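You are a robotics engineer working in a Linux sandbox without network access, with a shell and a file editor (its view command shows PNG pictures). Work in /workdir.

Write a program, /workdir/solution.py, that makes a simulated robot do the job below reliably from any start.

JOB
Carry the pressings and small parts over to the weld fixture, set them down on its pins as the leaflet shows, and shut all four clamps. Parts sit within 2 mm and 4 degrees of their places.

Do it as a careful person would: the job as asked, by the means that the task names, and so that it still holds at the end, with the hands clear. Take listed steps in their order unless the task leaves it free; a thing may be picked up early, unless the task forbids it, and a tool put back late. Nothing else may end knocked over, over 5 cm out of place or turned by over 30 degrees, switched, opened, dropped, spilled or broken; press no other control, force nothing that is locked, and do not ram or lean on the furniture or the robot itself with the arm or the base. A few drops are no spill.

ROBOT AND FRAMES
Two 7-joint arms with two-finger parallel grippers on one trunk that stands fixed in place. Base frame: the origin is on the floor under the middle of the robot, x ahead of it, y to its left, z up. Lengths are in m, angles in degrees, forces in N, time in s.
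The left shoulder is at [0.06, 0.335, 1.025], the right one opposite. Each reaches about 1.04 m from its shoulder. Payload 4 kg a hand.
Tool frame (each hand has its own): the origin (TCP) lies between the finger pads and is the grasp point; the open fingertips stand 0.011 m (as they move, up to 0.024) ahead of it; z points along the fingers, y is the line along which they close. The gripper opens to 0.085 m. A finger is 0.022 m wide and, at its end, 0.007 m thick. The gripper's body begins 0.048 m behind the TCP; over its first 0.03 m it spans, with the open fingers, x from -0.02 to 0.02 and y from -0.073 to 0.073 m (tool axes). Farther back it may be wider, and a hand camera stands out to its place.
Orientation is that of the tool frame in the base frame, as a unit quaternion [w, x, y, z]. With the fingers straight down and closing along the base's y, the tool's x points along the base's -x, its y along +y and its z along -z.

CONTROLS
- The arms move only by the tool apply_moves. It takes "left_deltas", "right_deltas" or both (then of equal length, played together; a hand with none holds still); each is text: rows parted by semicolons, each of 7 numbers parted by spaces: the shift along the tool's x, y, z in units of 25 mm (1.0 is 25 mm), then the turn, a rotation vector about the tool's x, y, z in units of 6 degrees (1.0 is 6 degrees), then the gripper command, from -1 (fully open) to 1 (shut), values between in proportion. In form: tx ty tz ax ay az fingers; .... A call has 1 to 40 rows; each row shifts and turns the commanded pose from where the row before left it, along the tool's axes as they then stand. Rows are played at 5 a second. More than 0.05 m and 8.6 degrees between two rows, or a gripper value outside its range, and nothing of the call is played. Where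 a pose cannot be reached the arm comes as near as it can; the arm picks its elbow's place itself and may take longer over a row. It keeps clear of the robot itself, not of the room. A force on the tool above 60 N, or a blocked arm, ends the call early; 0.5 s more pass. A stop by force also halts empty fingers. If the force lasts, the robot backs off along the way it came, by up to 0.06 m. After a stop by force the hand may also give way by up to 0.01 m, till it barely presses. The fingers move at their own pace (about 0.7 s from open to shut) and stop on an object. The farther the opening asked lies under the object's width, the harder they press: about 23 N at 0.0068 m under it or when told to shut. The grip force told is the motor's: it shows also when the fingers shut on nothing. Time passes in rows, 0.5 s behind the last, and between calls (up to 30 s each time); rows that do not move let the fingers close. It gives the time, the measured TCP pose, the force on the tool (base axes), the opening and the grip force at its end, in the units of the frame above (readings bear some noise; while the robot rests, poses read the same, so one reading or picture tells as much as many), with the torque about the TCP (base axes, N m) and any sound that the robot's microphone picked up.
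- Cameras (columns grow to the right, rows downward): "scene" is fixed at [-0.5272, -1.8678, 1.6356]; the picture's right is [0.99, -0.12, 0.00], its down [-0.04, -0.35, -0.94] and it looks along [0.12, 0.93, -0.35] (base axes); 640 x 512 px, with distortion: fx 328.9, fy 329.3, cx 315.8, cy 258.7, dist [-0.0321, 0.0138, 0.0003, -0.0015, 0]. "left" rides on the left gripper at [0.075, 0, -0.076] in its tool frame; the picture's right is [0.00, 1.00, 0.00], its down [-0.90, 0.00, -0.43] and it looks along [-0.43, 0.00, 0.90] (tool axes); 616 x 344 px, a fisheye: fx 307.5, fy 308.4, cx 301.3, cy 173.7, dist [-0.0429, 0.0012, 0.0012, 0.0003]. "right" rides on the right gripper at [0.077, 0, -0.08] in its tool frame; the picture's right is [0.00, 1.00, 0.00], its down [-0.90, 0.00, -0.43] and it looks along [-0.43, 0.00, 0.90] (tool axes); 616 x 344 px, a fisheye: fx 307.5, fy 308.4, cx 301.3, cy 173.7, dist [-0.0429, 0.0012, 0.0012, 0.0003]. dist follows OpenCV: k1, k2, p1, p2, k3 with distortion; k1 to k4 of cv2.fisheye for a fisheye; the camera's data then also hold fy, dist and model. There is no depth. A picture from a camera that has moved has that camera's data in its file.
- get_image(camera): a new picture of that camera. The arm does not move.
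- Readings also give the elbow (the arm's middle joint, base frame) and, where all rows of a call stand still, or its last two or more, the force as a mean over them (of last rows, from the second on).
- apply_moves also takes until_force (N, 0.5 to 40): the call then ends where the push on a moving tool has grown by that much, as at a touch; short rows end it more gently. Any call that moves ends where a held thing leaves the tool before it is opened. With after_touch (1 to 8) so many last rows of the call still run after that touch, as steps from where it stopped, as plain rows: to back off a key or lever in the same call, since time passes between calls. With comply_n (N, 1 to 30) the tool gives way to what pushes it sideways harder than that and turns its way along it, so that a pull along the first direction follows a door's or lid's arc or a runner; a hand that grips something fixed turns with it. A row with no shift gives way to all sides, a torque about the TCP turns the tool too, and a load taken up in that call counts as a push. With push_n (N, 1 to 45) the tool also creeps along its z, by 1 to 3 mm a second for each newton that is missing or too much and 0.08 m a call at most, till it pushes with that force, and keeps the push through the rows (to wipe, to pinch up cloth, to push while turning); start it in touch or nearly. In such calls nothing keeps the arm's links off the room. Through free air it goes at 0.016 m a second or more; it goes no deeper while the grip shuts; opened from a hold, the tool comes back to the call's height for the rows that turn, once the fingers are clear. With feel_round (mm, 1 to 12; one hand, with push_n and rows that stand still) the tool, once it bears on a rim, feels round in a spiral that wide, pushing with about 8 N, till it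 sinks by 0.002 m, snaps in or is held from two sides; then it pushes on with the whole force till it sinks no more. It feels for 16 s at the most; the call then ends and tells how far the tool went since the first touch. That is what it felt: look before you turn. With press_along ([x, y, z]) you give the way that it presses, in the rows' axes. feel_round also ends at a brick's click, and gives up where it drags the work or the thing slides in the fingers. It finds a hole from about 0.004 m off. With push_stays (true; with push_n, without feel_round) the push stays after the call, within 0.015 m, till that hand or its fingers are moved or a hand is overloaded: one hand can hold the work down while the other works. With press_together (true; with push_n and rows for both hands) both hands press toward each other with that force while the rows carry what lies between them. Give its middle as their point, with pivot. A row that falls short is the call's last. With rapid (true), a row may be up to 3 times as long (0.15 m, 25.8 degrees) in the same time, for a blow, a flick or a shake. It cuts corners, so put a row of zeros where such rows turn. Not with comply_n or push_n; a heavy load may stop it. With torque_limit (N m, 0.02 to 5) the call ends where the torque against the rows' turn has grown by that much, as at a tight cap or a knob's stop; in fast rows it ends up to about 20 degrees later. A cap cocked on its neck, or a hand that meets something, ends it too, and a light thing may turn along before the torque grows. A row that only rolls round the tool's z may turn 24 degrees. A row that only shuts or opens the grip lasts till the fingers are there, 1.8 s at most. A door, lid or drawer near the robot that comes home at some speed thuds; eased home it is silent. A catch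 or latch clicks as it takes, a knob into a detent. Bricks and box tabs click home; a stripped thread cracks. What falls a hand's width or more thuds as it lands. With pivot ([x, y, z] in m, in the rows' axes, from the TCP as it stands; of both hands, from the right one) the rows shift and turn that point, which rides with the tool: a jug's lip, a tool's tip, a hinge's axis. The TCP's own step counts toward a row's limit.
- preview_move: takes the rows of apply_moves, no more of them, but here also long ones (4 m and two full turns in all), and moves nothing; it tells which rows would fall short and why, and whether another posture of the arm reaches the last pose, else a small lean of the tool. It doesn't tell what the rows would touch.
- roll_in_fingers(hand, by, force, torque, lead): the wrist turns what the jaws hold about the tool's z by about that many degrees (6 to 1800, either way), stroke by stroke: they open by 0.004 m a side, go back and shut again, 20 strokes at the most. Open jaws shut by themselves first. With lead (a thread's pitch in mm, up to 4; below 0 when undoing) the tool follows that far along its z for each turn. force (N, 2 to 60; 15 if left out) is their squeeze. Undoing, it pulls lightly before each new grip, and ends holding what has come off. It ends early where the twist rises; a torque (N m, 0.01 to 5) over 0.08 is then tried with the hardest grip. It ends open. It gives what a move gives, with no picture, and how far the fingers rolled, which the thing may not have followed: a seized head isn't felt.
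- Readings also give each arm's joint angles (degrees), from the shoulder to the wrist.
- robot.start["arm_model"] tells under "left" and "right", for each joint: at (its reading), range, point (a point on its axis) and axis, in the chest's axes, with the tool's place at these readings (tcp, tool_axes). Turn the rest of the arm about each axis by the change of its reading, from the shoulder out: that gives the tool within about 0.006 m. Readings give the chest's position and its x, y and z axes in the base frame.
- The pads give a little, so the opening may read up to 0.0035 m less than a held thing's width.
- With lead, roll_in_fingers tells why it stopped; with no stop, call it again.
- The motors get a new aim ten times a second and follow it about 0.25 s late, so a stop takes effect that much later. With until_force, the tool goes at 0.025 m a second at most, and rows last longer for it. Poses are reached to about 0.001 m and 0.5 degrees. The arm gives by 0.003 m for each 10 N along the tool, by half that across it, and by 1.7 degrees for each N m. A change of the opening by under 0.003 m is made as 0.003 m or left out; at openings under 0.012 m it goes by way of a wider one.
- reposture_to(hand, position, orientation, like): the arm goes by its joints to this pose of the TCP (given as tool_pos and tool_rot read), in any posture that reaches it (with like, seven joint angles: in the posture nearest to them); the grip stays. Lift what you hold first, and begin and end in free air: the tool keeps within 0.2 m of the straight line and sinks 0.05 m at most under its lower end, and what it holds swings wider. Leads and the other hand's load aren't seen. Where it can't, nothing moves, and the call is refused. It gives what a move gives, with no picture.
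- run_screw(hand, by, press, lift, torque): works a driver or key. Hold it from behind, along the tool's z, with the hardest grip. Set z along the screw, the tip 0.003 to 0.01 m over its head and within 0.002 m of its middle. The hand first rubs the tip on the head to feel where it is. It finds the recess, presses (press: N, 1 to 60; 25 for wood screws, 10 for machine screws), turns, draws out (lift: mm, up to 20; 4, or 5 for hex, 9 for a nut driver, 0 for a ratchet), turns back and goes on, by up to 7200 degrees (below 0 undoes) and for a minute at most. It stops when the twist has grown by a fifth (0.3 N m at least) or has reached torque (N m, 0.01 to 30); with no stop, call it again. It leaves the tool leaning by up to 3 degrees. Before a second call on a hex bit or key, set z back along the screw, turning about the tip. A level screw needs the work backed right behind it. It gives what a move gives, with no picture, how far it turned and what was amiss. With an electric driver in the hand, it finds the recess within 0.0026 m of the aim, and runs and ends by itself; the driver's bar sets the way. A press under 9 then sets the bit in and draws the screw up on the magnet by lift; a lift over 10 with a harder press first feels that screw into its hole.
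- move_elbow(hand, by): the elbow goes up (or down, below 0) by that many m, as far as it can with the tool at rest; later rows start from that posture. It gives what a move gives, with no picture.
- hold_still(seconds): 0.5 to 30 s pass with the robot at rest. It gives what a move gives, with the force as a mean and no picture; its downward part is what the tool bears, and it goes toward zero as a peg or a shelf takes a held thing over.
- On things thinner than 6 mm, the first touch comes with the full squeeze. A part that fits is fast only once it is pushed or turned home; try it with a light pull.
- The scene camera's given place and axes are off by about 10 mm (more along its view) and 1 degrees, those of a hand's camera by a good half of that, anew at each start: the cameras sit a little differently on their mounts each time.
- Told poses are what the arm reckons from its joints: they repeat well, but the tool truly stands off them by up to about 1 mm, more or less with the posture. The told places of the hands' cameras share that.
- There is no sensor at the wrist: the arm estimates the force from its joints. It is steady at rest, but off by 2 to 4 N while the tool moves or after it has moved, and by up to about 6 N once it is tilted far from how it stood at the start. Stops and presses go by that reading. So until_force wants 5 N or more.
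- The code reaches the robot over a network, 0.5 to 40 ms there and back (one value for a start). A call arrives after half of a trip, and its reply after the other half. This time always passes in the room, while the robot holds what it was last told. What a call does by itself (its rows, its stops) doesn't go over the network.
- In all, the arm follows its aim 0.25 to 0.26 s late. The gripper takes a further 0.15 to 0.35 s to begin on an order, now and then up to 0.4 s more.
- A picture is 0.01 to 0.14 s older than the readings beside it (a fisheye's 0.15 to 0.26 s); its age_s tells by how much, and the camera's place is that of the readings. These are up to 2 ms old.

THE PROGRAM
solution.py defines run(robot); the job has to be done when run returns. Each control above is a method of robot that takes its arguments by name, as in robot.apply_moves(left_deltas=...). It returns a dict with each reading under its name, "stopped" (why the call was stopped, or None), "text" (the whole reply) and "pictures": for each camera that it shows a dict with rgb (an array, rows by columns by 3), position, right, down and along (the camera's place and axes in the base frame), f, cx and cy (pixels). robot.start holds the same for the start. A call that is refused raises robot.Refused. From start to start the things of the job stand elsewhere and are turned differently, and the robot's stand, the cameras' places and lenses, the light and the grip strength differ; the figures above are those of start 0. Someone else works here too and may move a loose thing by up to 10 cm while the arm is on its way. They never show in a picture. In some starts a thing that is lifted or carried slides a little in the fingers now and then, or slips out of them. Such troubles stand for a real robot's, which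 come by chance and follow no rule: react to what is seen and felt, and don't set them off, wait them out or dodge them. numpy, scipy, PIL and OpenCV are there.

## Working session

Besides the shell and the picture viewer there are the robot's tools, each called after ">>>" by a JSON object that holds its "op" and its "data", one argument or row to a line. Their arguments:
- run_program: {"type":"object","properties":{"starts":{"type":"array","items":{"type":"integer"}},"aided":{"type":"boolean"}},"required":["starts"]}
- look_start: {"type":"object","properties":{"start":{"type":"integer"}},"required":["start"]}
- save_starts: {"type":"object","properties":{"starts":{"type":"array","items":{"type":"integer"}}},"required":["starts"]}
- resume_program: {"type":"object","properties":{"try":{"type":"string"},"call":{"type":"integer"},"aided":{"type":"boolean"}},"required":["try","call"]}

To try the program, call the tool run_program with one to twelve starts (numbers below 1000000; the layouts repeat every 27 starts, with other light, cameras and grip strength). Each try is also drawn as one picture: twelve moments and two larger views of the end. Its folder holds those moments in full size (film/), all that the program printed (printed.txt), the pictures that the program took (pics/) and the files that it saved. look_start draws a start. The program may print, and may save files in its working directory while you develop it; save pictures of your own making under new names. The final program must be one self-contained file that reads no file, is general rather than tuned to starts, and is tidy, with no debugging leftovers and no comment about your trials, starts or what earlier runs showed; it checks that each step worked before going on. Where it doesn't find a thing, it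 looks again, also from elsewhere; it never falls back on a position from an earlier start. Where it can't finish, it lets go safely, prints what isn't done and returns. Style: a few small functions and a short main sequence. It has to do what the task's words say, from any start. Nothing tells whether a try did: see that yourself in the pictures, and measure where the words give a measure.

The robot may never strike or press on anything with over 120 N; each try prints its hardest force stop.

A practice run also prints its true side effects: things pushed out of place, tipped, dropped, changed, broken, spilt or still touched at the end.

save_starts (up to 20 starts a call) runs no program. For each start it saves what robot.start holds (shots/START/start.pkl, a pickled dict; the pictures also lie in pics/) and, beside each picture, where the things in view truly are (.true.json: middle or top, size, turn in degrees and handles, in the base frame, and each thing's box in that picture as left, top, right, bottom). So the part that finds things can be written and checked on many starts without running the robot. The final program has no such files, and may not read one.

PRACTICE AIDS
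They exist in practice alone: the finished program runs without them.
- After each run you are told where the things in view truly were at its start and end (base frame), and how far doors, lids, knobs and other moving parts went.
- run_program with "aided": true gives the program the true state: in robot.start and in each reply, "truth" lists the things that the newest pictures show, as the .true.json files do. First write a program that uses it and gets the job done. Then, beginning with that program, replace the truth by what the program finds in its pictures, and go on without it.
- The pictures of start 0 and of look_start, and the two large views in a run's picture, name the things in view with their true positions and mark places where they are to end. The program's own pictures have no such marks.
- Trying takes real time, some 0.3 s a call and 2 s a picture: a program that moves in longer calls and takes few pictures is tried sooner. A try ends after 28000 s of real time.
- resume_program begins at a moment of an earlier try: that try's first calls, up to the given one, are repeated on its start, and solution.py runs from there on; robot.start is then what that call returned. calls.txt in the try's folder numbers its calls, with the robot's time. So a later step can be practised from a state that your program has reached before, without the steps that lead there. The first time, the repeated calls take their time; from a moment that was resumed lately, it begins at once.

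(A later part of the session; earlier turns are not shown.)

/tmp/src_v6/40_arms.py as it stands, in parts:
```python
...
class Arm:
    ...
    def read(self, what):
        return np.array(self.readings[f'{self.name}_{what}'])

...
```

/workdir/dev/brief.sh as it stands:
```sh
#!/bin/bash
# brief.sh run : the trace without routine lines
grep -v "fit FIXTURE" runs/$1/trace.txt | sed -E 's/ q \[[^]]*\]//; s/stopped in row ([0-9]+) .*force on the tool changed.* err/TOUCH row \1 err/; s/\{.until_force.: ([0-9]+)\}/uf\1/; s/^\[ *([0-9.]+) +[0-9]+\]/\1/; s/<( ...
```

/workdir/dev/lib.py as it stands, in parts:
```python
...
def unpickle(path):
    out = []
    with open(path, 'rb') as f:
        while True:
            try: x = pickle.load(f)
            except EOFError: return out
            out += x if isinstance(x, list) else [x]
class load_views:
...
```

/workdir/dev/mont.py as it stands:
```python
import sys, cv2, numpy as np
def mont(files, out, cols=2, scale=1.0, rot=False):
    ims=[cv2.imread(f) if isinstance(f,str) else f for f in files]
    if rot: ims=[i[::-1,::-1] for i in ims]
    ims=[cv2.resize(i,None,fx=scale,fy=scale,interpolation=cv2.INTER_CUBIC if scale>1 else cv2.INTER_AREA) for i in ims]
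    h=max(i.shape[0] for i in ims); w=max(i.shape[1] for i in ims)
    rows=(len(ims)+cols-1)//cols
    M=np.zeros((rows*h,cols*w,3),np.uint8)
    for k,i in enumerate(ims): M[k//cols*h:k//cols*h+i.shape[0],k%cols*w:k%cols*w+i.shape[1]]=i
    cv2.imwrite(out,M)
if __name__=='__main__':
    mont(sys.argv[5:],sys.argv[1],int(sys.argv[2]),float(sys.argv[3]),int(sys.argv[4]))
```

>>> {"op": "run_program", "data": {
  "starts": [173,174,175,176,177,178,179,180,181,182,183,184]
}}

```text
start 173: the program ran to its end; ended at 919 s after 462 calls; force stops 0; side effects: none; picture: runs/025_start173/film.png
truly, at the start (base frame, m): black floor pressing middle [0.585, 0.366, 0.772], turned -1.0 degrees; silver reinforcement channel middle [0.666, -0.272, 0.748], turned -4.0 degrees; black cross member middle [0.715, -0.405, 0.779], turned 0.0 degrees; gold crush tube middle [0.523, 0.236, 0.753], turned 103.0 degrees; silver seat bracket middle [0.531, 0.457, 0.751], turned -23.0 degrees; coppered weld nut middle [0.567, -0.124, 0.747], turned 120.0 degrees; gold crush tube middle [0.522, 0.127, 0.753], turned -58.0 degrees; silver seat bracket middle [0.557, -0.011, 0.751], turned -110.0 degrees; coppered weld nut middle [0.7, -0.328, 0.747], turned -136.0 degrees; right front clamp lever middle [0.6, -0.128, 0.805], turned to 95.0 degrees (shut 0.0, open 95.0); left front clamp lever middle [0.6, 0.088, 0.805], turned to 95.0 degrees (shut 0.0, open 95.0); left end clamp lever middle [0.715, 0.183, 0.835], turned to 95.0 degrees (shut 0.0, open 95.0); right end clamp lever middle [0.715, -0.223, 0.835], turned to 95.0 degrees (shut 0.0, open 95.0)
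truly, at the end (base frame, m): black floor pressing middle [0.721, -0.02, 0.795], turned -90.0 degrees; silver reinforcement channel middle [0.715, -0.02, 0.792], turned 90.0 degrees; black cross member middle [0.715, -0.021, 0.799], turned 90.0 degrees; silver seat bracket middle [0.715, 0.049, 0.806], turned -90.0 degrees; coppered weld nut middle [0.715, 0.05, 0.823], turned 148.0 degrees; silver seat bracket middle [0.715, -0.09, 0.806], turned -90.0 degrees; coppered weld nut middle [0.715, -0.09, 0.823], turned -150.0 degrees
truly, parts that move: right front clamp lever turns from 0 (shut) to 95 (open) degrees: 95 at the start, -0 to 95 on the way, 0 at the end; left front clamp lever turns from 0 (shut) to 95 (open) degrees: 95 at the start, -0 to 95 on the way, 0 at the end; left end clamp lever turns from 0 (shut) to 95 (open) degrees: 95 at the start, -0 to 95 on the way, 0 at the end; right end clamp lever turns from 0 (shut) to 95 (open) degrees: 95 at the start, -0 to 95 on the way, -0 at the end

start 174: the program ran to its end; ended at 549 s after 312 calls; force stops 0; side effects: none; picture: runs/025_start174/film.png
truly, at the start (base frame, m): black floor pressing middle [0.715, 0.37, 0.777], turned 0.0 degrees; silver reinforcement channel middle [0.736, -0.504, 0.748], turned -7.0 degrees; black cross member middle [0.715, -0.405, 0.779], turned 0.0 degrees; gold crush tube middle [0.521, 0.345, 0.753], turned 54.0 degrees; silver seat bracket middle [0.794, 0.242, 0.751], turned 108.0 degrees; coppered weld nut middle [0.533, -0.049, 0.747], turned 34.0 degrees; gold crush tube middle [0.56, 0.208, 0.753], turned -155.0 degrees; silver seat bracket middle [0.553, -0.31, 0.751], turned -55.0 degrees; coppered weld nut middle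 [0.554, 0.002, 0.747], turned -91.0 degrees; left front clamp lever middle [0.6, 0.088, 0.805], turned to 95.0 degrees (shut 0.0, open 95.0); right front clamp lever middle [0.6, -0.128, 0.805], turned to 95.0 degrees (shut 0.0, open 95.0); left end clamp lever middle [0.715, 0.183, 0.835], turned to 95.0 degrees (shut 0.0, open 95.0); right end clamp lever middle [0.715, -0.223, 0.835], turned to 95.0 degrees (shut 0.0, open 95.0)
truly, at the end (base frame, m): black floor pressing middle [0.721, -0.02, 0.795], turned -90.0 degrees; silver reinforcement channel middle [0.715, -0.02, 0.792], turned 90.0 degrees; black cross member middle [0.715, -0.02, 0.799], turned 90.0 degrees; silver seat bracket middle [0.715, 0.05, 0.806], turned 90.0 degrees; coppered weld nut middle [0.715, -0.09, 0.823], turned 29.0 degrees; silver seat bracket middle [0.716, -0.09, 0.806], turned -90.0 degrees; coppered weld nut middle [0.715, 0.05, 0.823], turned -90.0 degrees
truly, parts that move: left front clamp lever turns from 0 (shut) to 95 (open) degrees: 95 at the start, -0 to 95 on the way, 0 at the end; right front clamp lever turns from 0 (shut) to 95 (open) degrees: 95 at the start, -0 to 95 on the way, -0 at the end; left end clamp lever turns from 0 (shut) to 95 (open) degrees: 95 at the start, -0 to 95 on the way, -0 at the end; right end clamp lever turns from 0 (shut) to 95 (open) degrees: 95 at the start, -0 to 95 on the way, -0 at the end

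start 175: the program ran to its end; ended at 598 s after 321 calls; force stops 0; side effects: none; picture: runs/025_start175/film.png
truly, at the start (base frame, m): black floor pressing middle [0.715, 0.37, 0.777], turned 0.0 degrees; silver reinforcement channel middle [0.628, -0.53, 0.748], turned 1.0 degrees; black cross member middle [0.715, -0.405, 0.779], turned 0.0 degrees; gold crush tube middle [0.596, 0.268, 0.753], turned -7.0 degrees; silver seat bracket middle [0.558, 0.112, 0.751], turned 94.0 degrees; coppered weld nut middle [0.845, 0.237, 0.747], turned -60.0 degrees; gold crush tube middle [0.574, 0.228, 0.753], turned 86.0 degrees; silver seat bracket middle [0.716, -0.277, 0.751], turned 30.0 degrees; coppered weld nut middle [0.872, -0.319, 0.747], turned 6.0 degrees; right front clamp lever middle [0.6, -0.128, 0.805], turned to 95.0 degrees (shut 0.0, open 95.0); right end clamp lever middle [0.715, -0.223, 0.835], turned to 95.0 degrees (shut 0.0, open 95.0); left front clamp lever middle [0.6, 0.088, 0.805], turned to 95.0 degrees (shut 0.0, open 95.0); left end clamp lever middle [0.715, 0.183, 0.835], turned to 95.0 degrees (shut 0.0, open 95.0)
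truly, at the end (base frame, m): black floor pressing middle [0.721, -0.02, 0.795], turned -90.0 degrees; silver reinforcement channel middle [0.715, -0.02, 0.792], turned 90.0 degrees; black cross member middle [0.715, -0.02, 0.799], turned 90.0 degrees; silver seat bracket middle [0.715, 0.049, 0.806], turned 89.0 degrees; coppered weld nut middle [0.715, 0.05, 0.823], turned -91.0 degrees; silver seat bracket middle [0.715, -0.09, 0.806], turned 91.0 degrees; coppered weld nut middle [0.715, -0.09, 0.823], turned 30.0 degrees
truly, parts that move: right front clamp lever turns from 0 (shut) to 95 (open) degrees: 95 at the start, -0 to 95 on the way, 0 at the end; right end clamp lever turns from 0 (shut) to 95 (open) degrees: 95 at the start, -0 to 95 on the way, -0 at the end; left front clamp lever turns from 0 (shut) to 95 (open) degrees: 95 at the start, -0 to 95 on the way, 0 at the end; left end clamp lever turns from 0 (shut) to 95 (open) degrees: 95 at the start, -0 to 95 on the way, -0 at the end

start 176: the program ran to its end; ended at 583 s after 316 calls; force stops 0; side effects: none; picture: runs/025_start176/film.png
truly, at the start (base frame, m): black floor pressing middle [0.715, 0.37, 0.777], turned 0.0 degrees; silver reinforcement channel middle [0.614, -0.326, 0.748], turned 174.0 degrees; black cross member middle [0.715, -0.405, 0.779], turned 0.0 degrees; gold crush tube middle [0.696, 0.238, 0.753], turned 58.0 degrees; silver seat bracket middle [0.56, -0.025, 0.751], turned -154.0 degrees; coppered weld nut middle [0.517, 0.208, 0.747], turned -25.0 degrees; gold crush tube middle [0.576, 0.16, 0.753], turned 133.0 degrees; silver seat bracket middle [0.62, -0.263, 0.751], turned -87.0 degrees; coppered weld nut middle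 [0.682, -0.265, 0.747], turned 94.0 degrees; left front clamp lever middle [0.6, 0.088, 0.805], turned to 95.0 degrees (shut 0.0, open 95.0); left end clamp lever middle [0.715, 0.183, 0.835], turned to 95.0 degrees (shut 0.0, open 95.0); right front clamp lever middle [0.6, -0.128, 0.805], turned to 95.0 degrees (shut 0.0, open 95.0); right end clamp lever middle [0.715, -0.223, 0.835], turned to 95.0 degrees (shut 0.0, open 95.0)
truly, at the end (base frame, m): black floor pressing middle [0.721, -0.02, 0.795], turned -90.0 degrees; silver reinforcement channel middle [0.715, -0.02, 0.792], turned -90.0 degrees; black cross member middle [0.715, -0.02, 0.799], turned 90.0 degrees; silver seat bracket middle [0.715, 0.049, 0.806], turned -89.0 degrees; coppered weld nut middle [0.715, 0.049, 0.823], turned -29.0 degrees; silver seat bracket middle [0.715, -0.09, 0.806], turned -90.0 degrees; coppered weld nut middle [0.715, -0.091, 0.823], turned 150.0 degrees
truly, parts that move: left front clamp lever turns from 0 (shut) to 95 (open) degrees: 95 at the start, -0 to 95 on the way, -0 at the end; left end clamp lever turns from 0 (shut) to 95 (open) degrees: 95 at the start, -0 to 95 on the way, -0 at the end; right front clamp lever turns from 0 (shut) to 95 (open) degrees: 95 at the start, -0 to 95 on the way, -0 at the end; right end clamp lever turns from 0 (shut) to 95 (open) degrees: 95 at the start, -0 to 95 on the way, 0 at the end

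start 177: the program ran to its end; ended at 539 s after 318 calls; force stops 0; side effects: none; picture: runs/025_start177/film.png
truly, at the start (base frame, m): black floor pressing middle [0.715, 0.37, 0.777], turned 0.0 degrees; silver reinforcement channel middle [0.542, -0.378, 0.748], turned -96.0 degrees; black cross member middle [0.715, -0.405, 0.779], turned 0.0 degrees; gold crush tube middle [0.526, 0.03, 0.753], turned 53.0 degrees; silver seat bracket middle [0.795, 0.212, 0.751], turned 69.0 degrees; coppered weld nut middle [0.529, -0.106, 0.747], turned -8.0 degrees; gold crush tube middle [0.569, 0.177, 0.753], turned 80.0 degrees; silver seat bracket middle [0.617, -0.294, 0.751], turned -48.0 degrees; coppered weld nut middle [0.523, -0.043, 0.747], turned -114.0 degrees; left front clamp lever middle [0.6, 0.088, 0.805], turned to 95.0 degrees (shut 0.0, open 95.0); right front clamp lever middle [0.6, -0.128, 0.805], turned to 95.0 degrees (shut 0.0, open 95.0); left end clamp lever middle [0.715, 0.183, 0.835], turned to 95.0 degrees (shut 0.0, open 95.0); right end clamp lever middle [0.715, -0.223, 0.835], turned to 95.0 degrees (shut 0.0, open 95.0)
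truly, at the end (base frame, m): black floor pressing middle [0.721, -0.02, 0.795], turned -90.0 degrees; silver reinforcement channel middle [0.715, -0.02, 0.792], turned -90.0 degrees; black cross member middle [0.715, -0.02, 0.799], turned 90.0 degrees; silver seat bracket middle [0.715, 0.05, 0.806], turned 90.0 degrees; coppered weld nut middle [0.715, -0.09, 0.823], turned 29.0 degrees; silver seat bracket middle [0.716, -0.09, 0.806], turned -90.0 degrees; coppered weld nut middle [0.715, 0.05, 0.823], turned -90.0 degrees
truly, parts that move: left front clamp lever turns from 0 (shut) to 95 (open) degrees: 95 at the start, -0 to 95 on the way, 0 at the end; right front clamp lever turns from 0 (shut) to 95 (open) degrees: 95 at the start, -0 to 95 on the way, -0 at the end; left end clamp lever turns from 0 (shut) to 95 (open) degrees: 95 at the start, -0 to 95 on the way, -0 at the end; right end clamp lever turns from 0 (shut) to 95 (open) degrees: 95 at the start, -0 to 95 on the way, -0 at the end

start 178: the program ran to its end; ended at 493 s after 295 calls; force stops 0; side effects: none; picture: runs/025_start178/film.png
truly, at the start (base frame, m): black floor pressing middle [0.803, -0.209, 0.777], turned -45.0 degrees; silver reinforcement channel middle [0.15, -0.619, 0.748], turned -141.0 degrees; black cross member middle [0.266, -0.759, 0.779], turned -61.0 degrees; gold crush tube middle [0.652, -0.213, 0.753], turned -95.0 degrees; silver seat bracket middle [0.74, -0.329, 0.751], turned 76.0 degrees; coppered weld nut middle [0.357, -0.461, 0.747], turned -29.0 degrees; gold crush tube middle [0.551, -0.246, 0.753], turned 161.0 degrees; silver seat bracket middle [0.289, -0.649, 0.751], turned 172.0 degrees; coppered weld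 nut middle [0.41, -0.333, 0.747], turned 108.0 degrees; right end clamp lever middle [0.383, -0.628, 0.835], turned to 95.0 degrees (shut 0.0, open 95.0); right front clamp lever middle [0.369, -0.48, 0.805], turned to 95.0 degrees (shut 0.0, open 95.0); leaflet middle [0.733, -0.651, 0.873], turned -119.0 degrees; left front clamp lever middle [0.522, -0.327, 0.805], turned to 95.0 degrees (shut 0.0, open 95.0); left end clamp lever middle [0.67, -0.341, 0.835], turned to 95.0 degrees (shut 0.0, open 95.0)
truly, at the end (base frame, m): black floor pressing middle [0.531, -0.489, 0.795], turned -135.0 degrees; silver reinforcement channel middle [0.527, -0.485, 0.792], turned 45.0 degrees; black cross member middle [0.527, -0.484, 0.799], turned 45.0 degrees; gold crush tube middle [0.576, -0.434, 0.799], turned -153.0 degrees; silver seat bracket middle [0.576, -0.434, 0.806], turned 45.0 degrees; coppered weld nut middle [0.478, -0.534, 0.823], turned -135.0 degrees; gold crush tube middle [0.477, -0.533, 0.799], turned 99.0 degrees; silver seat bracket middle [0.478, -0.534, 0.806], turned -135.0 degrees; coppered weld nut middle [0.576, -0.435, 0.823], turned 45.0 degrees; right end clamp lever middle [0.415, -0.596, 0.862], turned to -0.0 degrees (shut 0.0, open 95.0); right front clamp lever middle [0.4, -0.511, 0.835], turned to -0.0 degrees (shut 0.0, open 95.0); left front clamp lever middle [0.553, -0.358, 0.835], turned to -0.0 degrees (shut 0.0, open 95.0); left end clamp lever middle [0.639, -0.372, 0.862], turned to -0.0 degrees (shut 0.0, open 95.0)
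truly, parts that move: right end clamp lever turns from 0 (shut) to 95 (open) degrees: 95 at the start, -0 to 95 on the way, -0 at the end; right front clamp lever turns from 0 (shut) to 95 (open) degrees: 95 at the start, -0 to 95 on the way, -0 at the end; left front clamp lever turns from 0 (shut) to 95 (open) degrees: 95 at the start, -0 to 95 on the way, -0 at the end; left end clamp lever turns from 0 (shut) to 95 (open) degrees: 95 at the start, -0 to 95 on the way, -0 at the end

start 179: the program ran to its end; ended at 514 s after 314 calls; force stops 0; side effects: none; picture: runs/025_start179/film.png
truly, at the start (base frame, m): black floor pressing middle [0.315, 0.697, 0.777], turned 45.0 degrees; silver reinforcement channel middle [0.681, 0.084, 0.748], turned -53.0 degrees; black cross member middle [0.863, 0.148, 0.779], turned 45.0 degrees; gold crush tube middle [0.253, 0.523, 0.753], turned -40.0 degrees; silver seat bracket middle [0.42, 0.638, 0.751], turned 154.0 degrees; coppered weld nut middle [0.464, 0.323, 0.747], turned 88.0 degrees; gold crush tube middle [0.207, 0.711, 0.753], turned 35.0 degrees; silver seat bracket middle [0.738, 0.209, 0.751], turned -155.0 degrees; coppered weld nut middle [0.766, -0.036, 0.747], turned -21.0 degrees; left end clamp lever middle [0.447, 0.564, 0.835], turned to 95.0 degrees (shut 0.0, open 95.0); left front clamp lever middle [0.433, 0.416, 0.805], turned to 95.0 degrees (shut 0.0, open 95.0); right front clamp lever middle [0.586, 0.263, 0.805], turned to 95.0 degrees (shut 0.0, open 95.0); right end clamp lever middle [0.734, 0.277, 0.835], turned to 95.0 degrees (shut 0.0, open 95.0); leaflet middle [0.792, 0.65, 0.873], turned -47.0 degrees
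truly, at the end (base frame, m): black floor pressing middle [0.595, 0.425, 0.795], turned -45.0 degrees; black cross member middle [0.591, 0.421, 0.799], turned -45.0 degrees; silver seat bracket middle [0.541, 0.47, 0.806], turned 135.0 degrees; silver seat bracket middle [0.64, 0.371, 0.806], turned 136.0 degrees; left end clamp lever middle [0.479, 0.533, 0.862], turned to -0.0 degrees (shut 0.0, open 95.0); left front clamp lever middle [0.464, 0.447, 0.835], turned to -0.0 degrees (shut 0.0, open 95.0)
truly, parts that move: left end clamp lever turns from 0 (shut) to 95 (open) degrees: 95 at the start, -0 to 95 on the way, -0 at the end; left front clamp lever turns from 0 (shut) to 95 (open) degrees: 95 at the start, -0 to 95 on the way, -0 at the end; right front clamp lever turns from 0 (shut) to 95 (open) degrees: 95 at the start, -0 to 95 on the way, -0 at the end; right end clamp lever turns from 0 (shut) to 95 (open) degrees: 95 at the start, -0 to 95 on the way, -0 at the end

start 180: the program ran to its end; ended at 764 s after 412 calls; force stops 0; side effects: none; picture: runs/025_start180/film.png
truly, at the start (base frame, m): black floor pressing middle [0.715, 0.27, 0.777], turned 0.0 degrees; silver reinforcement channel middle [0.535, -0.353, 0.748], turned -82.0 degrees; black cross member middle [0.715, -0.505, 0.779], turned 0.0 degrees; gold crush tube middle [0.686, 0.132, 0.753], turned 27.0 degrees; silver seat bracket middle [0.769, 0.144, 0.751], turned 167.0 degrees; coppered weld nut middle [0.55, -0.059, 0.747], turned 133.0 degrees; gold crush tube middle [0.564, -0.202, 0.753], turned 26.0 degrees; silver seat bracket middle [0.739, -0.38, 0.751], turned -174.0 degrees; coppered weld nut middle [0.645, -0.373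, 0.747], turned -107.0 degrees; left front clamp lever middle [0.6, -0.012, 0.805], turned to 95.0 degrees (shut 0.0, open 95.0); right front clamp lever middle [0.6, -0.228, 0.805], turned to 95.0 degrees (shut 0.0, open 95.0); left end clamp lever middle [0.715, 0.083, 0.835], turned to 95.0 degrees (shut 0.0, open 95.0); right end clamp lever middle [0.715, -0.323, 0.835], turned to 95.0 degrees (shut 0.0, open 95.0)
truly, at the end (base frame, m): black floor pressing middle [0.721, -0.121, 0.795], turned -90.0 degrees; silver reinforcement channel middle [0.715, -0.12, 0.792], turned -90.0 degrees; black cross member middle [0.715, -0.12, 0.799], turned 90.0 degrees; silver seat bracket middle [0.715, -0.051, 0.806], turned -90.0 degrees; coppered weld nut middle [0.715, -0.051, 0.823], turned 150.0 degrees; silver seat bracket middle [0.714, -0.191, 0.806], turned 90.0 degrees; coppered weld nut middle [0.715, -0.19, 0.823], turned -90.0 degrees
truly, parts that move: left front clamp lever turns from 0 (shut) to 95 (open) degrees: 95 at the start, -0 to 95 on the way, -0 at the end; right front clamp lever turns from 0 (shut) to 95 (open) degrees: 95 at the start, -0 to 95 on the way, -0 at the end; left end clamp lever turns from 0 (shut) to 95 (open) degrees: 95 at the start, -0 to 95 on the way, -0 at the end; right end clamp lever turns from 0 (shut) to 95 (open) degrees: 95 at the start, -0 to 95 on the way, -0 at the end

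start 181: the program ran to its end; ended at 579 s after 316 calls; force stops 0; side effects: none; picture: runs/025_start181/film.png
truly, at the start (base frame, m): black floor pressing middle [0.715, 0.37, 0.777], turned 0.0 degrees; silver reinforcement channel middle [0.529, -0.374, 0.748], turned -94.0 degrees; black cross member middle [0.715, -0.405, 0.779], turned 0.0 degrees; gold crush tube middle [0.511, 0.367, 0.753], turned 159.0 degrees; silver seat bracket middle [0.807, 0.258, 0.751], turned -149.0 degrees; coppered weld nut middle [0.564, 0.192, 0.747], turned 44.0 degrees; gold crush tube middle [0.634, 0.259, 0.753], turned -21.0 degrees; silver seat bracket middle [0.531, -0.128, 0.751], turned -6.0 degrees; coppered weld nut middle [0.87, -0.306, 0.747], turned -42.0 degrees; right front clamp lever middle [0.6, -0.128, 0.805], turned to 95.0 degrees (shut 0.0, open 95.0); left front clamp lever middle [0.6, 0.088, 0.805], turned to 95.0 degrees (shut 0.0, open 95.0); left end clamp lever middle [0.715, 0.183, 0.835], turned to 95.0 degrees (shut 0.0, open 95.0); right end clamp lever middle [0.715, -0.223, 0.835], turned to 95.0 degrees (shut 0.0, open 95.0)
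truly, at the end (base frame, m): black floor pressing middle [0.721, -0.02, 0.795], turned -90.0 degrees; silver reinforcement channel middle [0.715, -0.02, 0.792], turned -90.0 degrees; black cross member middle [0.715, -0.02, 0.799], turned 90.0 degrees; silver seat bracket middle [0.715, 0.05, 0.806], turned 91.0 degrees; coppered weld nut middle [0.715, 0.05, 0.823], turned 30.0 degrees; silver seat bracket middle [0.716, -0.09, 0.806], turned -89.0 degrees; coppered weld nut middle [0.715, -0.09, 0.823], turned -29.0 degrees
truly, parts that move: right front clamp lever turns from 0 (shut) to 95 (open) degrees: 95 at the start, -0 to 95 on the way, -0 at the end; left front clamp lever turns from 0 (shut) to 95 (open) degrees: 95 at the start, -0 to 95 on the way, 0 at the end; left end clamp lever turns from 0 (shut) to 95 (open) degrees: 95 at the start, -0 to 95 on the way, -0 at the end; right end clamp lever turns from 0 (shut) to 95 (open) degrees: 95 at the start, -0 to 95 on the way, 0 at the end

start 182: the program ran to its end; ended at 716 s after 362 calls; force stops 0; side effects: none; picture: runs/025_start182/film.png
truly, at the start (base frame, m): black floor pressing middle [0.715, 0.37, 0.777], turned 0.0 degrees; silver reinforcement channel middle [0.533, -0.303, 0.748], turned -102.0 degrees; black cross member middle [0.715, -0.405, 0.779], turned 0.0 degrees; gold crush tube middle [0.584, 0.205, 0.753], turned 158.0 degrees; silver seat bracket middle [0.633, 0.257, 0.751], turned 175.0 degrees; coppered weld nut middle [0.56, 0.007, 0.747], turned 160.0 degrees; gold crush tube middle [0.51, 0.404, 0.753], turned -101.0 degrees; silver seat bracket middle [0.548, -0.077, 0.751], turned 119.0 degrees; coppered weld nut middle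 [0.729, -0.255, 0.747], turned -142.0 degrees; right front clamp lever middle [0.6, -0.128, 0.805], turned to 95.0 degrees (shut 0.0, open 95.0); left front clamp lever middle [0.6, 0.088, 0.805], turned to 95.0 degrees (shut 0.0, open 95.0); left end clamp lever middle [0.715, 0.183, 0.835], turned to 95.0 degrees (shut 0.0, open 95.0); right end clamp lever middle [0.715, -0.223, 0.835], turned to 95.0 degrees (shut 0.0, open 95.0)
truly, at the end (base frame, m): black floor pressing middle [0.721, -0.02, 0.795], turned -90.0 degrees; silver reinforcement channel middle [0.715, -0.021, 0.792], turned -90.0 degrees; black cross member middle [0.715, -0.02, 0.799], turned 90.0 degrees; silver seat bracket middle [0.715, 0.05, 0.806], turned 90.0 degrees; coppered weld nut middle [0.715, 0.05, 0.823], turned 149.0 degrees; silver seat bracket middle [0.716, -0.091, 0.806], turned 89.0 degrees; coppered weld nut middle [0.715, -0.09, 0.823], turned 150.0 degrees
truly, parts that move: right front clamp lever turns from 0 (shut) to 95 (open) degrees: 95 at the start, -0 to 95 on the way, -0 at the end; left front clamp lever turns from 0 (shut) to 95 (open) degrees: 95 at the start, -0 to 95 on the way, 0 at the end; left end clamp lever turns from 0 (shut) to 95 (open) degrees: 95 at the start, -0 to 95 on the way, -0 at the end; right end clamp lever turns from 0 (shut) to 95 (open) degrees: 95 at the start, -0 to 95 on the way, -0 at the end

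start 183: the program ran to its end; ended at 598 s after 321 calls; force stops 0; side effects: none; picture: runs/025_start183/film.png
truly, at the start (base frame, m): black floor pressing middle [0.715, 0.47, 0.777], turned 0.0 degrees; silver reinforcement channel middle [0.771, -0.182, 0.748], turned -167.0 degrees; black cross member middle [0.715, -0.305, 0.779], turned 0.0 degrees; gold crush tube middle [0.791, 0.299, 0.753], turned -156.0 degrees; silver seat bracket middle [0.512, 0.15, 0.751], turned 79.0 degrees; coppered weld nut middle [0.547, 0.0, 0.747], turned -135.0 degrees; gold crush tube middle [0.539, 0.075, 0.753], turned -108.0 degrees; silver seat bracket middle [0.534, -0.334, 0.751], turned 159.0 degrees; coppered weld nut middle [0.591, 0.138, 0.747], turned 47.0 degrees; right front clamp lever middle [0.6, -0.028, 0.805], turned to 95.0 degrees (shut 0.0, open 95.0); left end clamp lever middle [0.715, 0.283, 0.835], turned to 95.0 degrees (shut 0.0, open 95.0); left front clamp lever middle [0.6, 0.188, 0.805], turned to 95.0 degrees (shut 0.0, open 95.0); right end clamp lever middle [0.715, -0.123, 0.835], turned to 95.0 degrees (shut 0.0, open 95.0)
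truly, at the end (base frame, m): black floor pressing middle [0.721, 0.08, 0.795], turned -90.0 degrees; silver reinforcement channel middle [0.715, 0.08, 0.792], turned -90.0 degrees; black cross member middle [0.715, 0.08, 0.799], turned 90.0 degrees; silver seat bracket middle [0.715, 0.15, 0.806], turned 89.0 degrees; coppered weld nut middle [0.715, 0.01, 0.823], turned -91.0 degrees; silver seat bracket middle [0.716, 0.01, 0.806], turned 89.0 degrees; coppered weld nut middle [0.715, 0.15, 0.823], turned 95.0 degrees
truly, parts that move: right front clamp lever turns from 0 (shut) to 95 (open) degrees: 95 at the start, -0 to 95 on the way, -0 at the end; left end clamp lever turns from 0 (shut) to 95 (open) degrees: 95 at the start, -0 to 95 on the way, -0 at the end; left front clamp lever turns from 0 (shut) to 95 (open) degrees: 95 at the start, -0 to 95 on the way, -0 at the end; right end clamp lever turns from 0 (shut) to 95 (open) degrees: 95 at the start, -0 to 95 on the way, -0 at the end

start 184: the program ran to its end; ended at 476 s after 285 calls; force stops 0; side effects: none; picture: runs/025_start184/film.png
truly, at the start (base frame, m): black floor pressing middle [0.732, -0.279, 0.777], turned -45.0 degrees; silver reinforcement channel middle [0.156, -0.589, 0.748], turned 46.0 degrees; black cross member middle [0.184, -0.827, 0.779], turned -45.0 degrees; gold crush tube middle [0.633, -0.326, 0.753], turned 14.0 degrees; silver seat bracket middle [0.682, -0.409, 0.751], turned -93.0 degrees; coppered weld nut middle [0.296, -0.493, 0.747], turned 110.0 degrees; gold crush tube middle [0.514, -0.259, 0.753], turned 135.0 degrees; silver seat bracket middle [0.227, -0.722, 0.751], turned -38.0 degrees; coppered weld nut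 middle [0.348, -0.807, 0.747], turned 98.0 degrees; right end clamp lever middle [0.313, -0.698, 0.835], turned to 95.0 degrees (shut 0.0, open 95.0); right front clamp lever middle [0.299, -0.55, 0.805], turned to 95.0 degrees (shut 0.0, open 95.0)
truly, at the end (base frame, m): black floor pressing middle [0.46, -0.56, 0.795], turned -135.0 degrees; silver reinforcement channel middle [0.456, -0.555, 0.792], turned -135.0 degrees; black cross member middle [0.456, -0.555, 0.799], turned 45.0 degrees; gold crush tube middle [0.506, -0.505, 0.799], turned -16.0 degrees; silver seat bracket middle [0.506, -0.505, 0.806], turned -135.0 degrees; coppered weld nut middle [0.506, -0.506, 0.823], turned -136.0 degrees; gold crush tube middle [0.407, -0.605, 0.799], turned 77.0 degrees; silver seat bracket middle [0.406, -0.605, 0.806], turned 45.0 degrees; coppered weld nut middle [0.407, -0.604, 0.823], turned 166.0 degrees; right front clamp lever middle [0.33, -0.581, 0.835], turned to -0.0 degrees (shut 0.0, open 95.0); right end clamp lever middle [0.344, -0.667, 0.862], turned to 0.0 degrees (shut 0.0, open 95.0); left front clamp lever middle [0.482, -0.429, 0.835], turned to -0.0 degrees (shut 0.0, open 95.0); left end clamp lever middle [0.568, -0.443, 0.862], turned to 0.0 degrees (shut 0.0, open 95.0)
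truly, parts that move: right end clamp lever turns from 0 (shut) to 95 (open) degrees: 95 at the start, -0 to 95 on the way, 0 at the end; right front clamp lever turns from 0 (shut) to 95 (open) degrees: 95 at the start, -0 to 95 on the way, -0 at the end; left front clamp lever turns from 0 (shut) to 95 (open) degrees: 95 at the start, -0 to 95 on the way, -0 at the end; left end clamp lever turns from 0 (shut) to 95 (open) degrees: 95 at the start, -0 to 95 on the way, 0 at the end
```

```bash
cd /workdir; python3 dev/story.py $(ls runs | grep ^025) | cut -c1-400; cat runs/025_*/printed.txt | head; grep -h "refit<let_go" runs/025_start179/trace.txt | cut -c1-200; python3 - <<'EOF'
exec(open('/workdir/dev/lib.py').read())
V=load_views('025_start179'); n=len(unpickle('/workdir/runs/025_start179/shots.pkl'))
im=np.vstack([V[k].rgb for k in (n-2,n-1)]); cv2.imwrite('/tmp/m.png', im[...,::-1])
EOF
```

```text
== 025_start173
237.8 TUBE -194,147 y0 c1.4 r w17.3 t20>0,-70| W17.5 FAIL:sweep:left => #40 TUBE -173,121 y-4 (:.86) TRUE 
381.2 BRACKET -186,476 y67 c6.9 l w48 t10>0,70| W49.5 FAIL:sweep:left => #57 BRACKET -56,271 y53 (:.66) TRUE 
479.0 BRACKET -56,271 y53 c10.4 l w48 t20>0,70| W49.5 FAIL:pick_up:left => #64 BRACKET -60,273 y51 (:.69) TRUE 
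668.4 NUT -16,-308 y15 c1.4 r w19 t28>0,-70| W19.2 FAIL:sweep:left => #87 NUT -13,-212 y38 (:.75 1:.51) TRUE 
== 025_start174

== 025_start175

== 025_start176

== 025_start177

== 025_start178
338.6 NUT -137,-103 y42 c11.1 r w19 t64>0,-70| W19.2 FAIL:sweep:reach FAIL:detour:reach
== 025_start179
145.5 TUBE -70,477 y-3 c1.5 l w17.3 t20>-0,70| W0.0 => #30 TUBE -141,506 y-45 (:.85 1:.44) TRUE 
== 025_start180
192.4 TUBE -152,-83 y0 c4.5 l w17.3 t28>0,-70| W0.0 => #38 TUBE -141,10 y-4 (:.86) TRUE 
322.3 BRACKET 54,264 y-104 cinf|BRACKET 54,264 y-104 c9.0 l w48 t10>-0,520| W49.5 FAIL:sweep:left => #56 BRACKET 53,282 y83 (:.67) TRUE 
408.1 BRACKET 53,282 y83 cinf|BRACKET 53,282 y83 c10.6 l w48 t10>-0,520| W49.5 => #63 BRACKET -0,522 y-0 (:.72) TRUE 
== 025_start181

== 025_start182
139.1 CHANNEL -179,-283 y168 c5.2 l w31 t36>0,0| W30.8 FAIL:sweep:left => #28 CHANNEL -140,-226 y174 (:.66 1:.38 2:.39) TRUE 
341.8 CROSS 3,-384 y91 c6.3 r w44 t10>0,0| W43.5 FAIL:lower:touch
== 025_start183
417.4 NUT -168,-79 y11 c2.4 r w19 t20>0,-70| FAIL:sweep:reach FAIL:detour:reach W19.2
== 025_start184

[114.1  241]     fit FLOOR refit<let_go q 0.84 moved [ 0.2  0.3  0.4  0.1 -0.2  0. ] [ 0.2  0.3 42.4] yaw 0.0 tilt 0.2 
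[145.5  304]     fit CHANNEL refit<let_go q 0.73 moved [ 0.9 -0.1  1.1 -0.1 -0.8 -0.1] [-1.   0.2 44.9] yaw 180.0 tilt 0.8 
[225.4  456]     fit TUBE refit<let_go q 0.76 moved [ 0.1 -0.1  0.1  0.   0.1  0. ] [-1.  71.1 45.8] yaw 0.3 tilt 0.3 
[259.1  521]     fit TUBE refit<let_go q 0.77 moved [ 0.3 -0.1  0.1 -0.1  0.   0. ] [  1.3 -68.6  45.8] yaw 0.2 tilt 0.1 
[293.1  600]     fit CROSS refit<let_go q 0.42 moved [ 0.2 -0.3  0.1 -0.  -0.5 -0.1] [-0.4  0.5 43.9] yaw -179.9 tilt 0.5 
[327.9  676]     fit BRACKET refit<let_go q 0.65 moved [-0.5  0.4  1.  -0.  -0.  -0.6] [-0.1 69.9 55.6] yaw 179.5 tilt 0.2 
[358.1  740]     fit BRACKET refit<let_go q 0.66 moved [ 0.2  0.1  0.7 -0.1 -0.1  0.9] [  0.6 -70.   54.5] yaw -179.0 tilt 0.2 
[383.6  795]     fit NUT refit<let_go q 0.82 moved [ 0.3 -0.1  0.5 -0.  -0.  -0.1] [-1.  70.3 76.9] yaw -60.0 tilt 0.1 
[416.2  850]     fit NUT refit<let_go q 0.88 moved [ 0.3 -0.4  0.9  0.  -0.1 -0.1] [  1.  -69.6  76.9] yaw -60.0 tilt 0.1 
```

View /tmp/m.png

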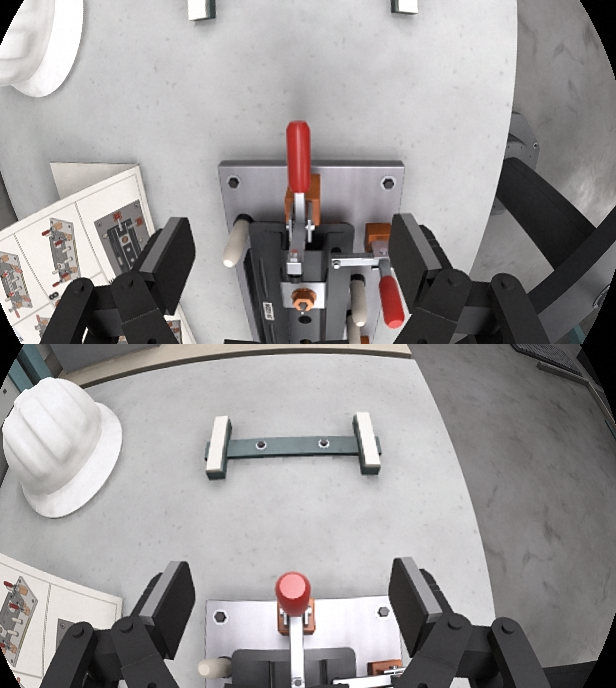

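```bash
cd /workdir; for r in 178 183; do grep -B3 -A8 "sweep<.*FAIL REACH" runs/025_start$r/trace.txt | grep -v " fit \|lever" | cut -c1-260; echo; done;  grep -B5 -A14 "lower<install.*FAIL" runs/025_start182/trace.txt | grep -v "fit CROSS see_in"| cut -c1-250; grep -h "FAIL REACH" runs/02[45]*/trace.txt | awk '{for(i=1;i<=NF;i++) if($i=="move") print $(i+1)}' | sort | uniq -c
```

```text
[419.7  844] CLAMP left end 95.0 -> 0.0
[425.5  848]   move detour<sweep 3  FAIL REACH err [ 8.3  0.1 50.8 -0.5  0.2  0. ] F [-0.3 -1.7 -0.7] w 84.7 at [ -6. 144. 213.] q [ -25   73 -100   54  -99 -118  175] 
[442.0  860]   reposture right detour<sweep True [  6  62  22  11 -12 114  46]
[443.1  862]   move detour<sweep 3   err [-0.  -0.8  0.2  0.3  0.1 -0. ] F [-1.5  0.1  0.1] w 84.7 at [ -1. 238. 204.] q [ 10  59  26  31 -15  99  48] 

[417.4  807] PLAN NUT [-168.3  -79.4   -0.7] yaw 11.4 tilt 0.0 cost 2.4 right w 19 tilt 20 twist -63 2 to [  0. -70.  76.] yaw -0.0 tilt 0.0 out [-18.   6.  52.] [-18.   6.  52.]
[422.0  812]   move sweep<close_in 15  FAIL REACH err [ 52.9 -27.4  19.4   5.8   5.5 -13.6] F [-1.7  1.4  0.9] w 85.3 at [-127.  -64.  200.] q [  77   80  114   82   95  -89 -175] 
[422.9  813]   move detour<sweep 3  FAIL REACH err [-14.2  -0.2  27.9  -0.2   0.   -0.7] F [-1.2  0.4  0.6] w 85.3 at [-128.  -64.  229.] q [  76   78  116   79   96  -92 -175] 
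[432.8  824]   reposture right detour<sweep True [ 39  32 -11  75  27  67 -76]
[433.7  826]   move detour<sweep 2   err [-0.  -0.6 -0.2 -0.1 -0.1 -0.1] F [-0.5 -0.2  1.1] w 85.3 at [-189.  -72.  201.] q [ 40  36 -10  81  28  59 -79] 
[433.7  829] look #58 right close_in<carry 
[436.4  831]   move close_in<carry 3   err [-0.7 -0.1 -0.1 -0.  -0.2  0.1] F [ 1.6 -0.7 -0.2] w 33.5 at [-191.  -75.  127.] q [ 41  40  -7  87  31  48 -85] 
[436.4  834] look #59 right close_in<carry 

[381.9  730]   in hand [  0.9  -7.3 110.3] yaw 0.7 tilt 17.1 slid [  0.2  -6.4  -1.1 -17.5   0.    0. ]
[381.9  731]     fit FIXTURE fixture_in<lower q 0.71 moved [ 0.2 -0.5 -0.2 -0.   0.   0.5] [ 0.2 -0.5 -0.2] yaw 0.5 tilt 0.0 
[385.2  733]   move lower<install 3   err [ 1.6 -0.2  1.  -0.4 -0.4 -0. ] F [ 0.9 -0.1 -5.7] w 42.9 at [ -1.  -3. 148.] q [  5  62 -29  44   0  67  73] 
[388.8  740]   move lower<install 14 {'until_force': 10} FAIL stopped in row 14 (right hand): the force on the tool changed by as much as was asked; the err [ 0.6  0.5 -4.9 -0.3 -0.4  0.2] F [ 0.6 -1.1 -3.1] w 42.4 at [ 1. -7. 85.] q [  5  67 -28  46
[389.9  742]   move grip<let_go 1   err [ 0.2  0.1 -0.2  0.   0.2 -0.1] F [-0.1  0.3 -0.5] w 59.9 at [ 1. -7. 86.] q [  5  67 -28  46   0  62  75] 
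[391.8  743]   move let_go<install 6   err [ 0.3  0.1 -0.5 -0.1 -0.2 -0.3] F [ 0.1  0.5 -1. ] w 59.9 at [  0.  -7. 154.] q [ 18  66 -18  26   8  84  65] 
[391.8  746] look #50 right let_go<install 
[394.5  748]   move climb<let_go 2   err [-0.9 -0.2 -1.1 -0.2  0.1  0.2] F [-0.7  0.4 -0.7] w 59.9 at [ -3.  -1. 207.] q [ 18  61 -18  26   8  85  64] 
[394.5  748]     fit FIXTURE fixture_in<see_lever q 0.69 moved [ 0.3 -0.7 -0.1 -0.1  0.   0.6] [ 0.3 -0.7 -0.1] yaw 0.6 tilt 0.1 
[394.5  748]   lever left front True 95.0
[394.5  748]     fit FIXTURE fixture_in<see_lever q 0.69 moved [ 0.3 -0.7 -0.1 -0.1  0.   0.6] [ 0.3 -0.7 -0.1] yaw 0.6 tilt 0.1 
[394.5  748]   lever right front False 95.0
[394.5  748]     fit FIXTURE fixture_in<see_lever q 0.69 moved [ 0.3 -0.7 -0.1 -0.1  0.   0.6] [ 0.3 -0.7 -0.1] yaw 0.6 tilt 0.1 
[394.5  748]   lever left end False 95.0
[394.5  748]     fit FIXTURE fixture_in<see_lever q 0.69 moved [ 0.3 -0.7 -0.1 -0.1  0.   0.6] [ 0.3 -0.7 -0.1] yaw 0.6 tilt 0.1 
[394.5  748]   lever right end False 95.0
[394.5  748]     fit CROSS refit<let_go q 0.42 moved [ 0.1  0.1  0.9 -0.2  0.8  0. ] [ 0.3 -0.4 44.6] yaw 0.6 tilt 0.9 
[394.5  750] PLAN BRACKET [-85.3 275.5   0.5] yaw 86.4 tilt 0.0 cost 6.5 left w 48 tilt 10 twist 4 -71 to [ 0. 70. 54.] yaw -180.0 tilt 0.0 out [0. 0. 0.] [0. 0. 0.]
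      2 detour<sweep
      1 sweep<close_in
      1 sweep<swing_lever
```

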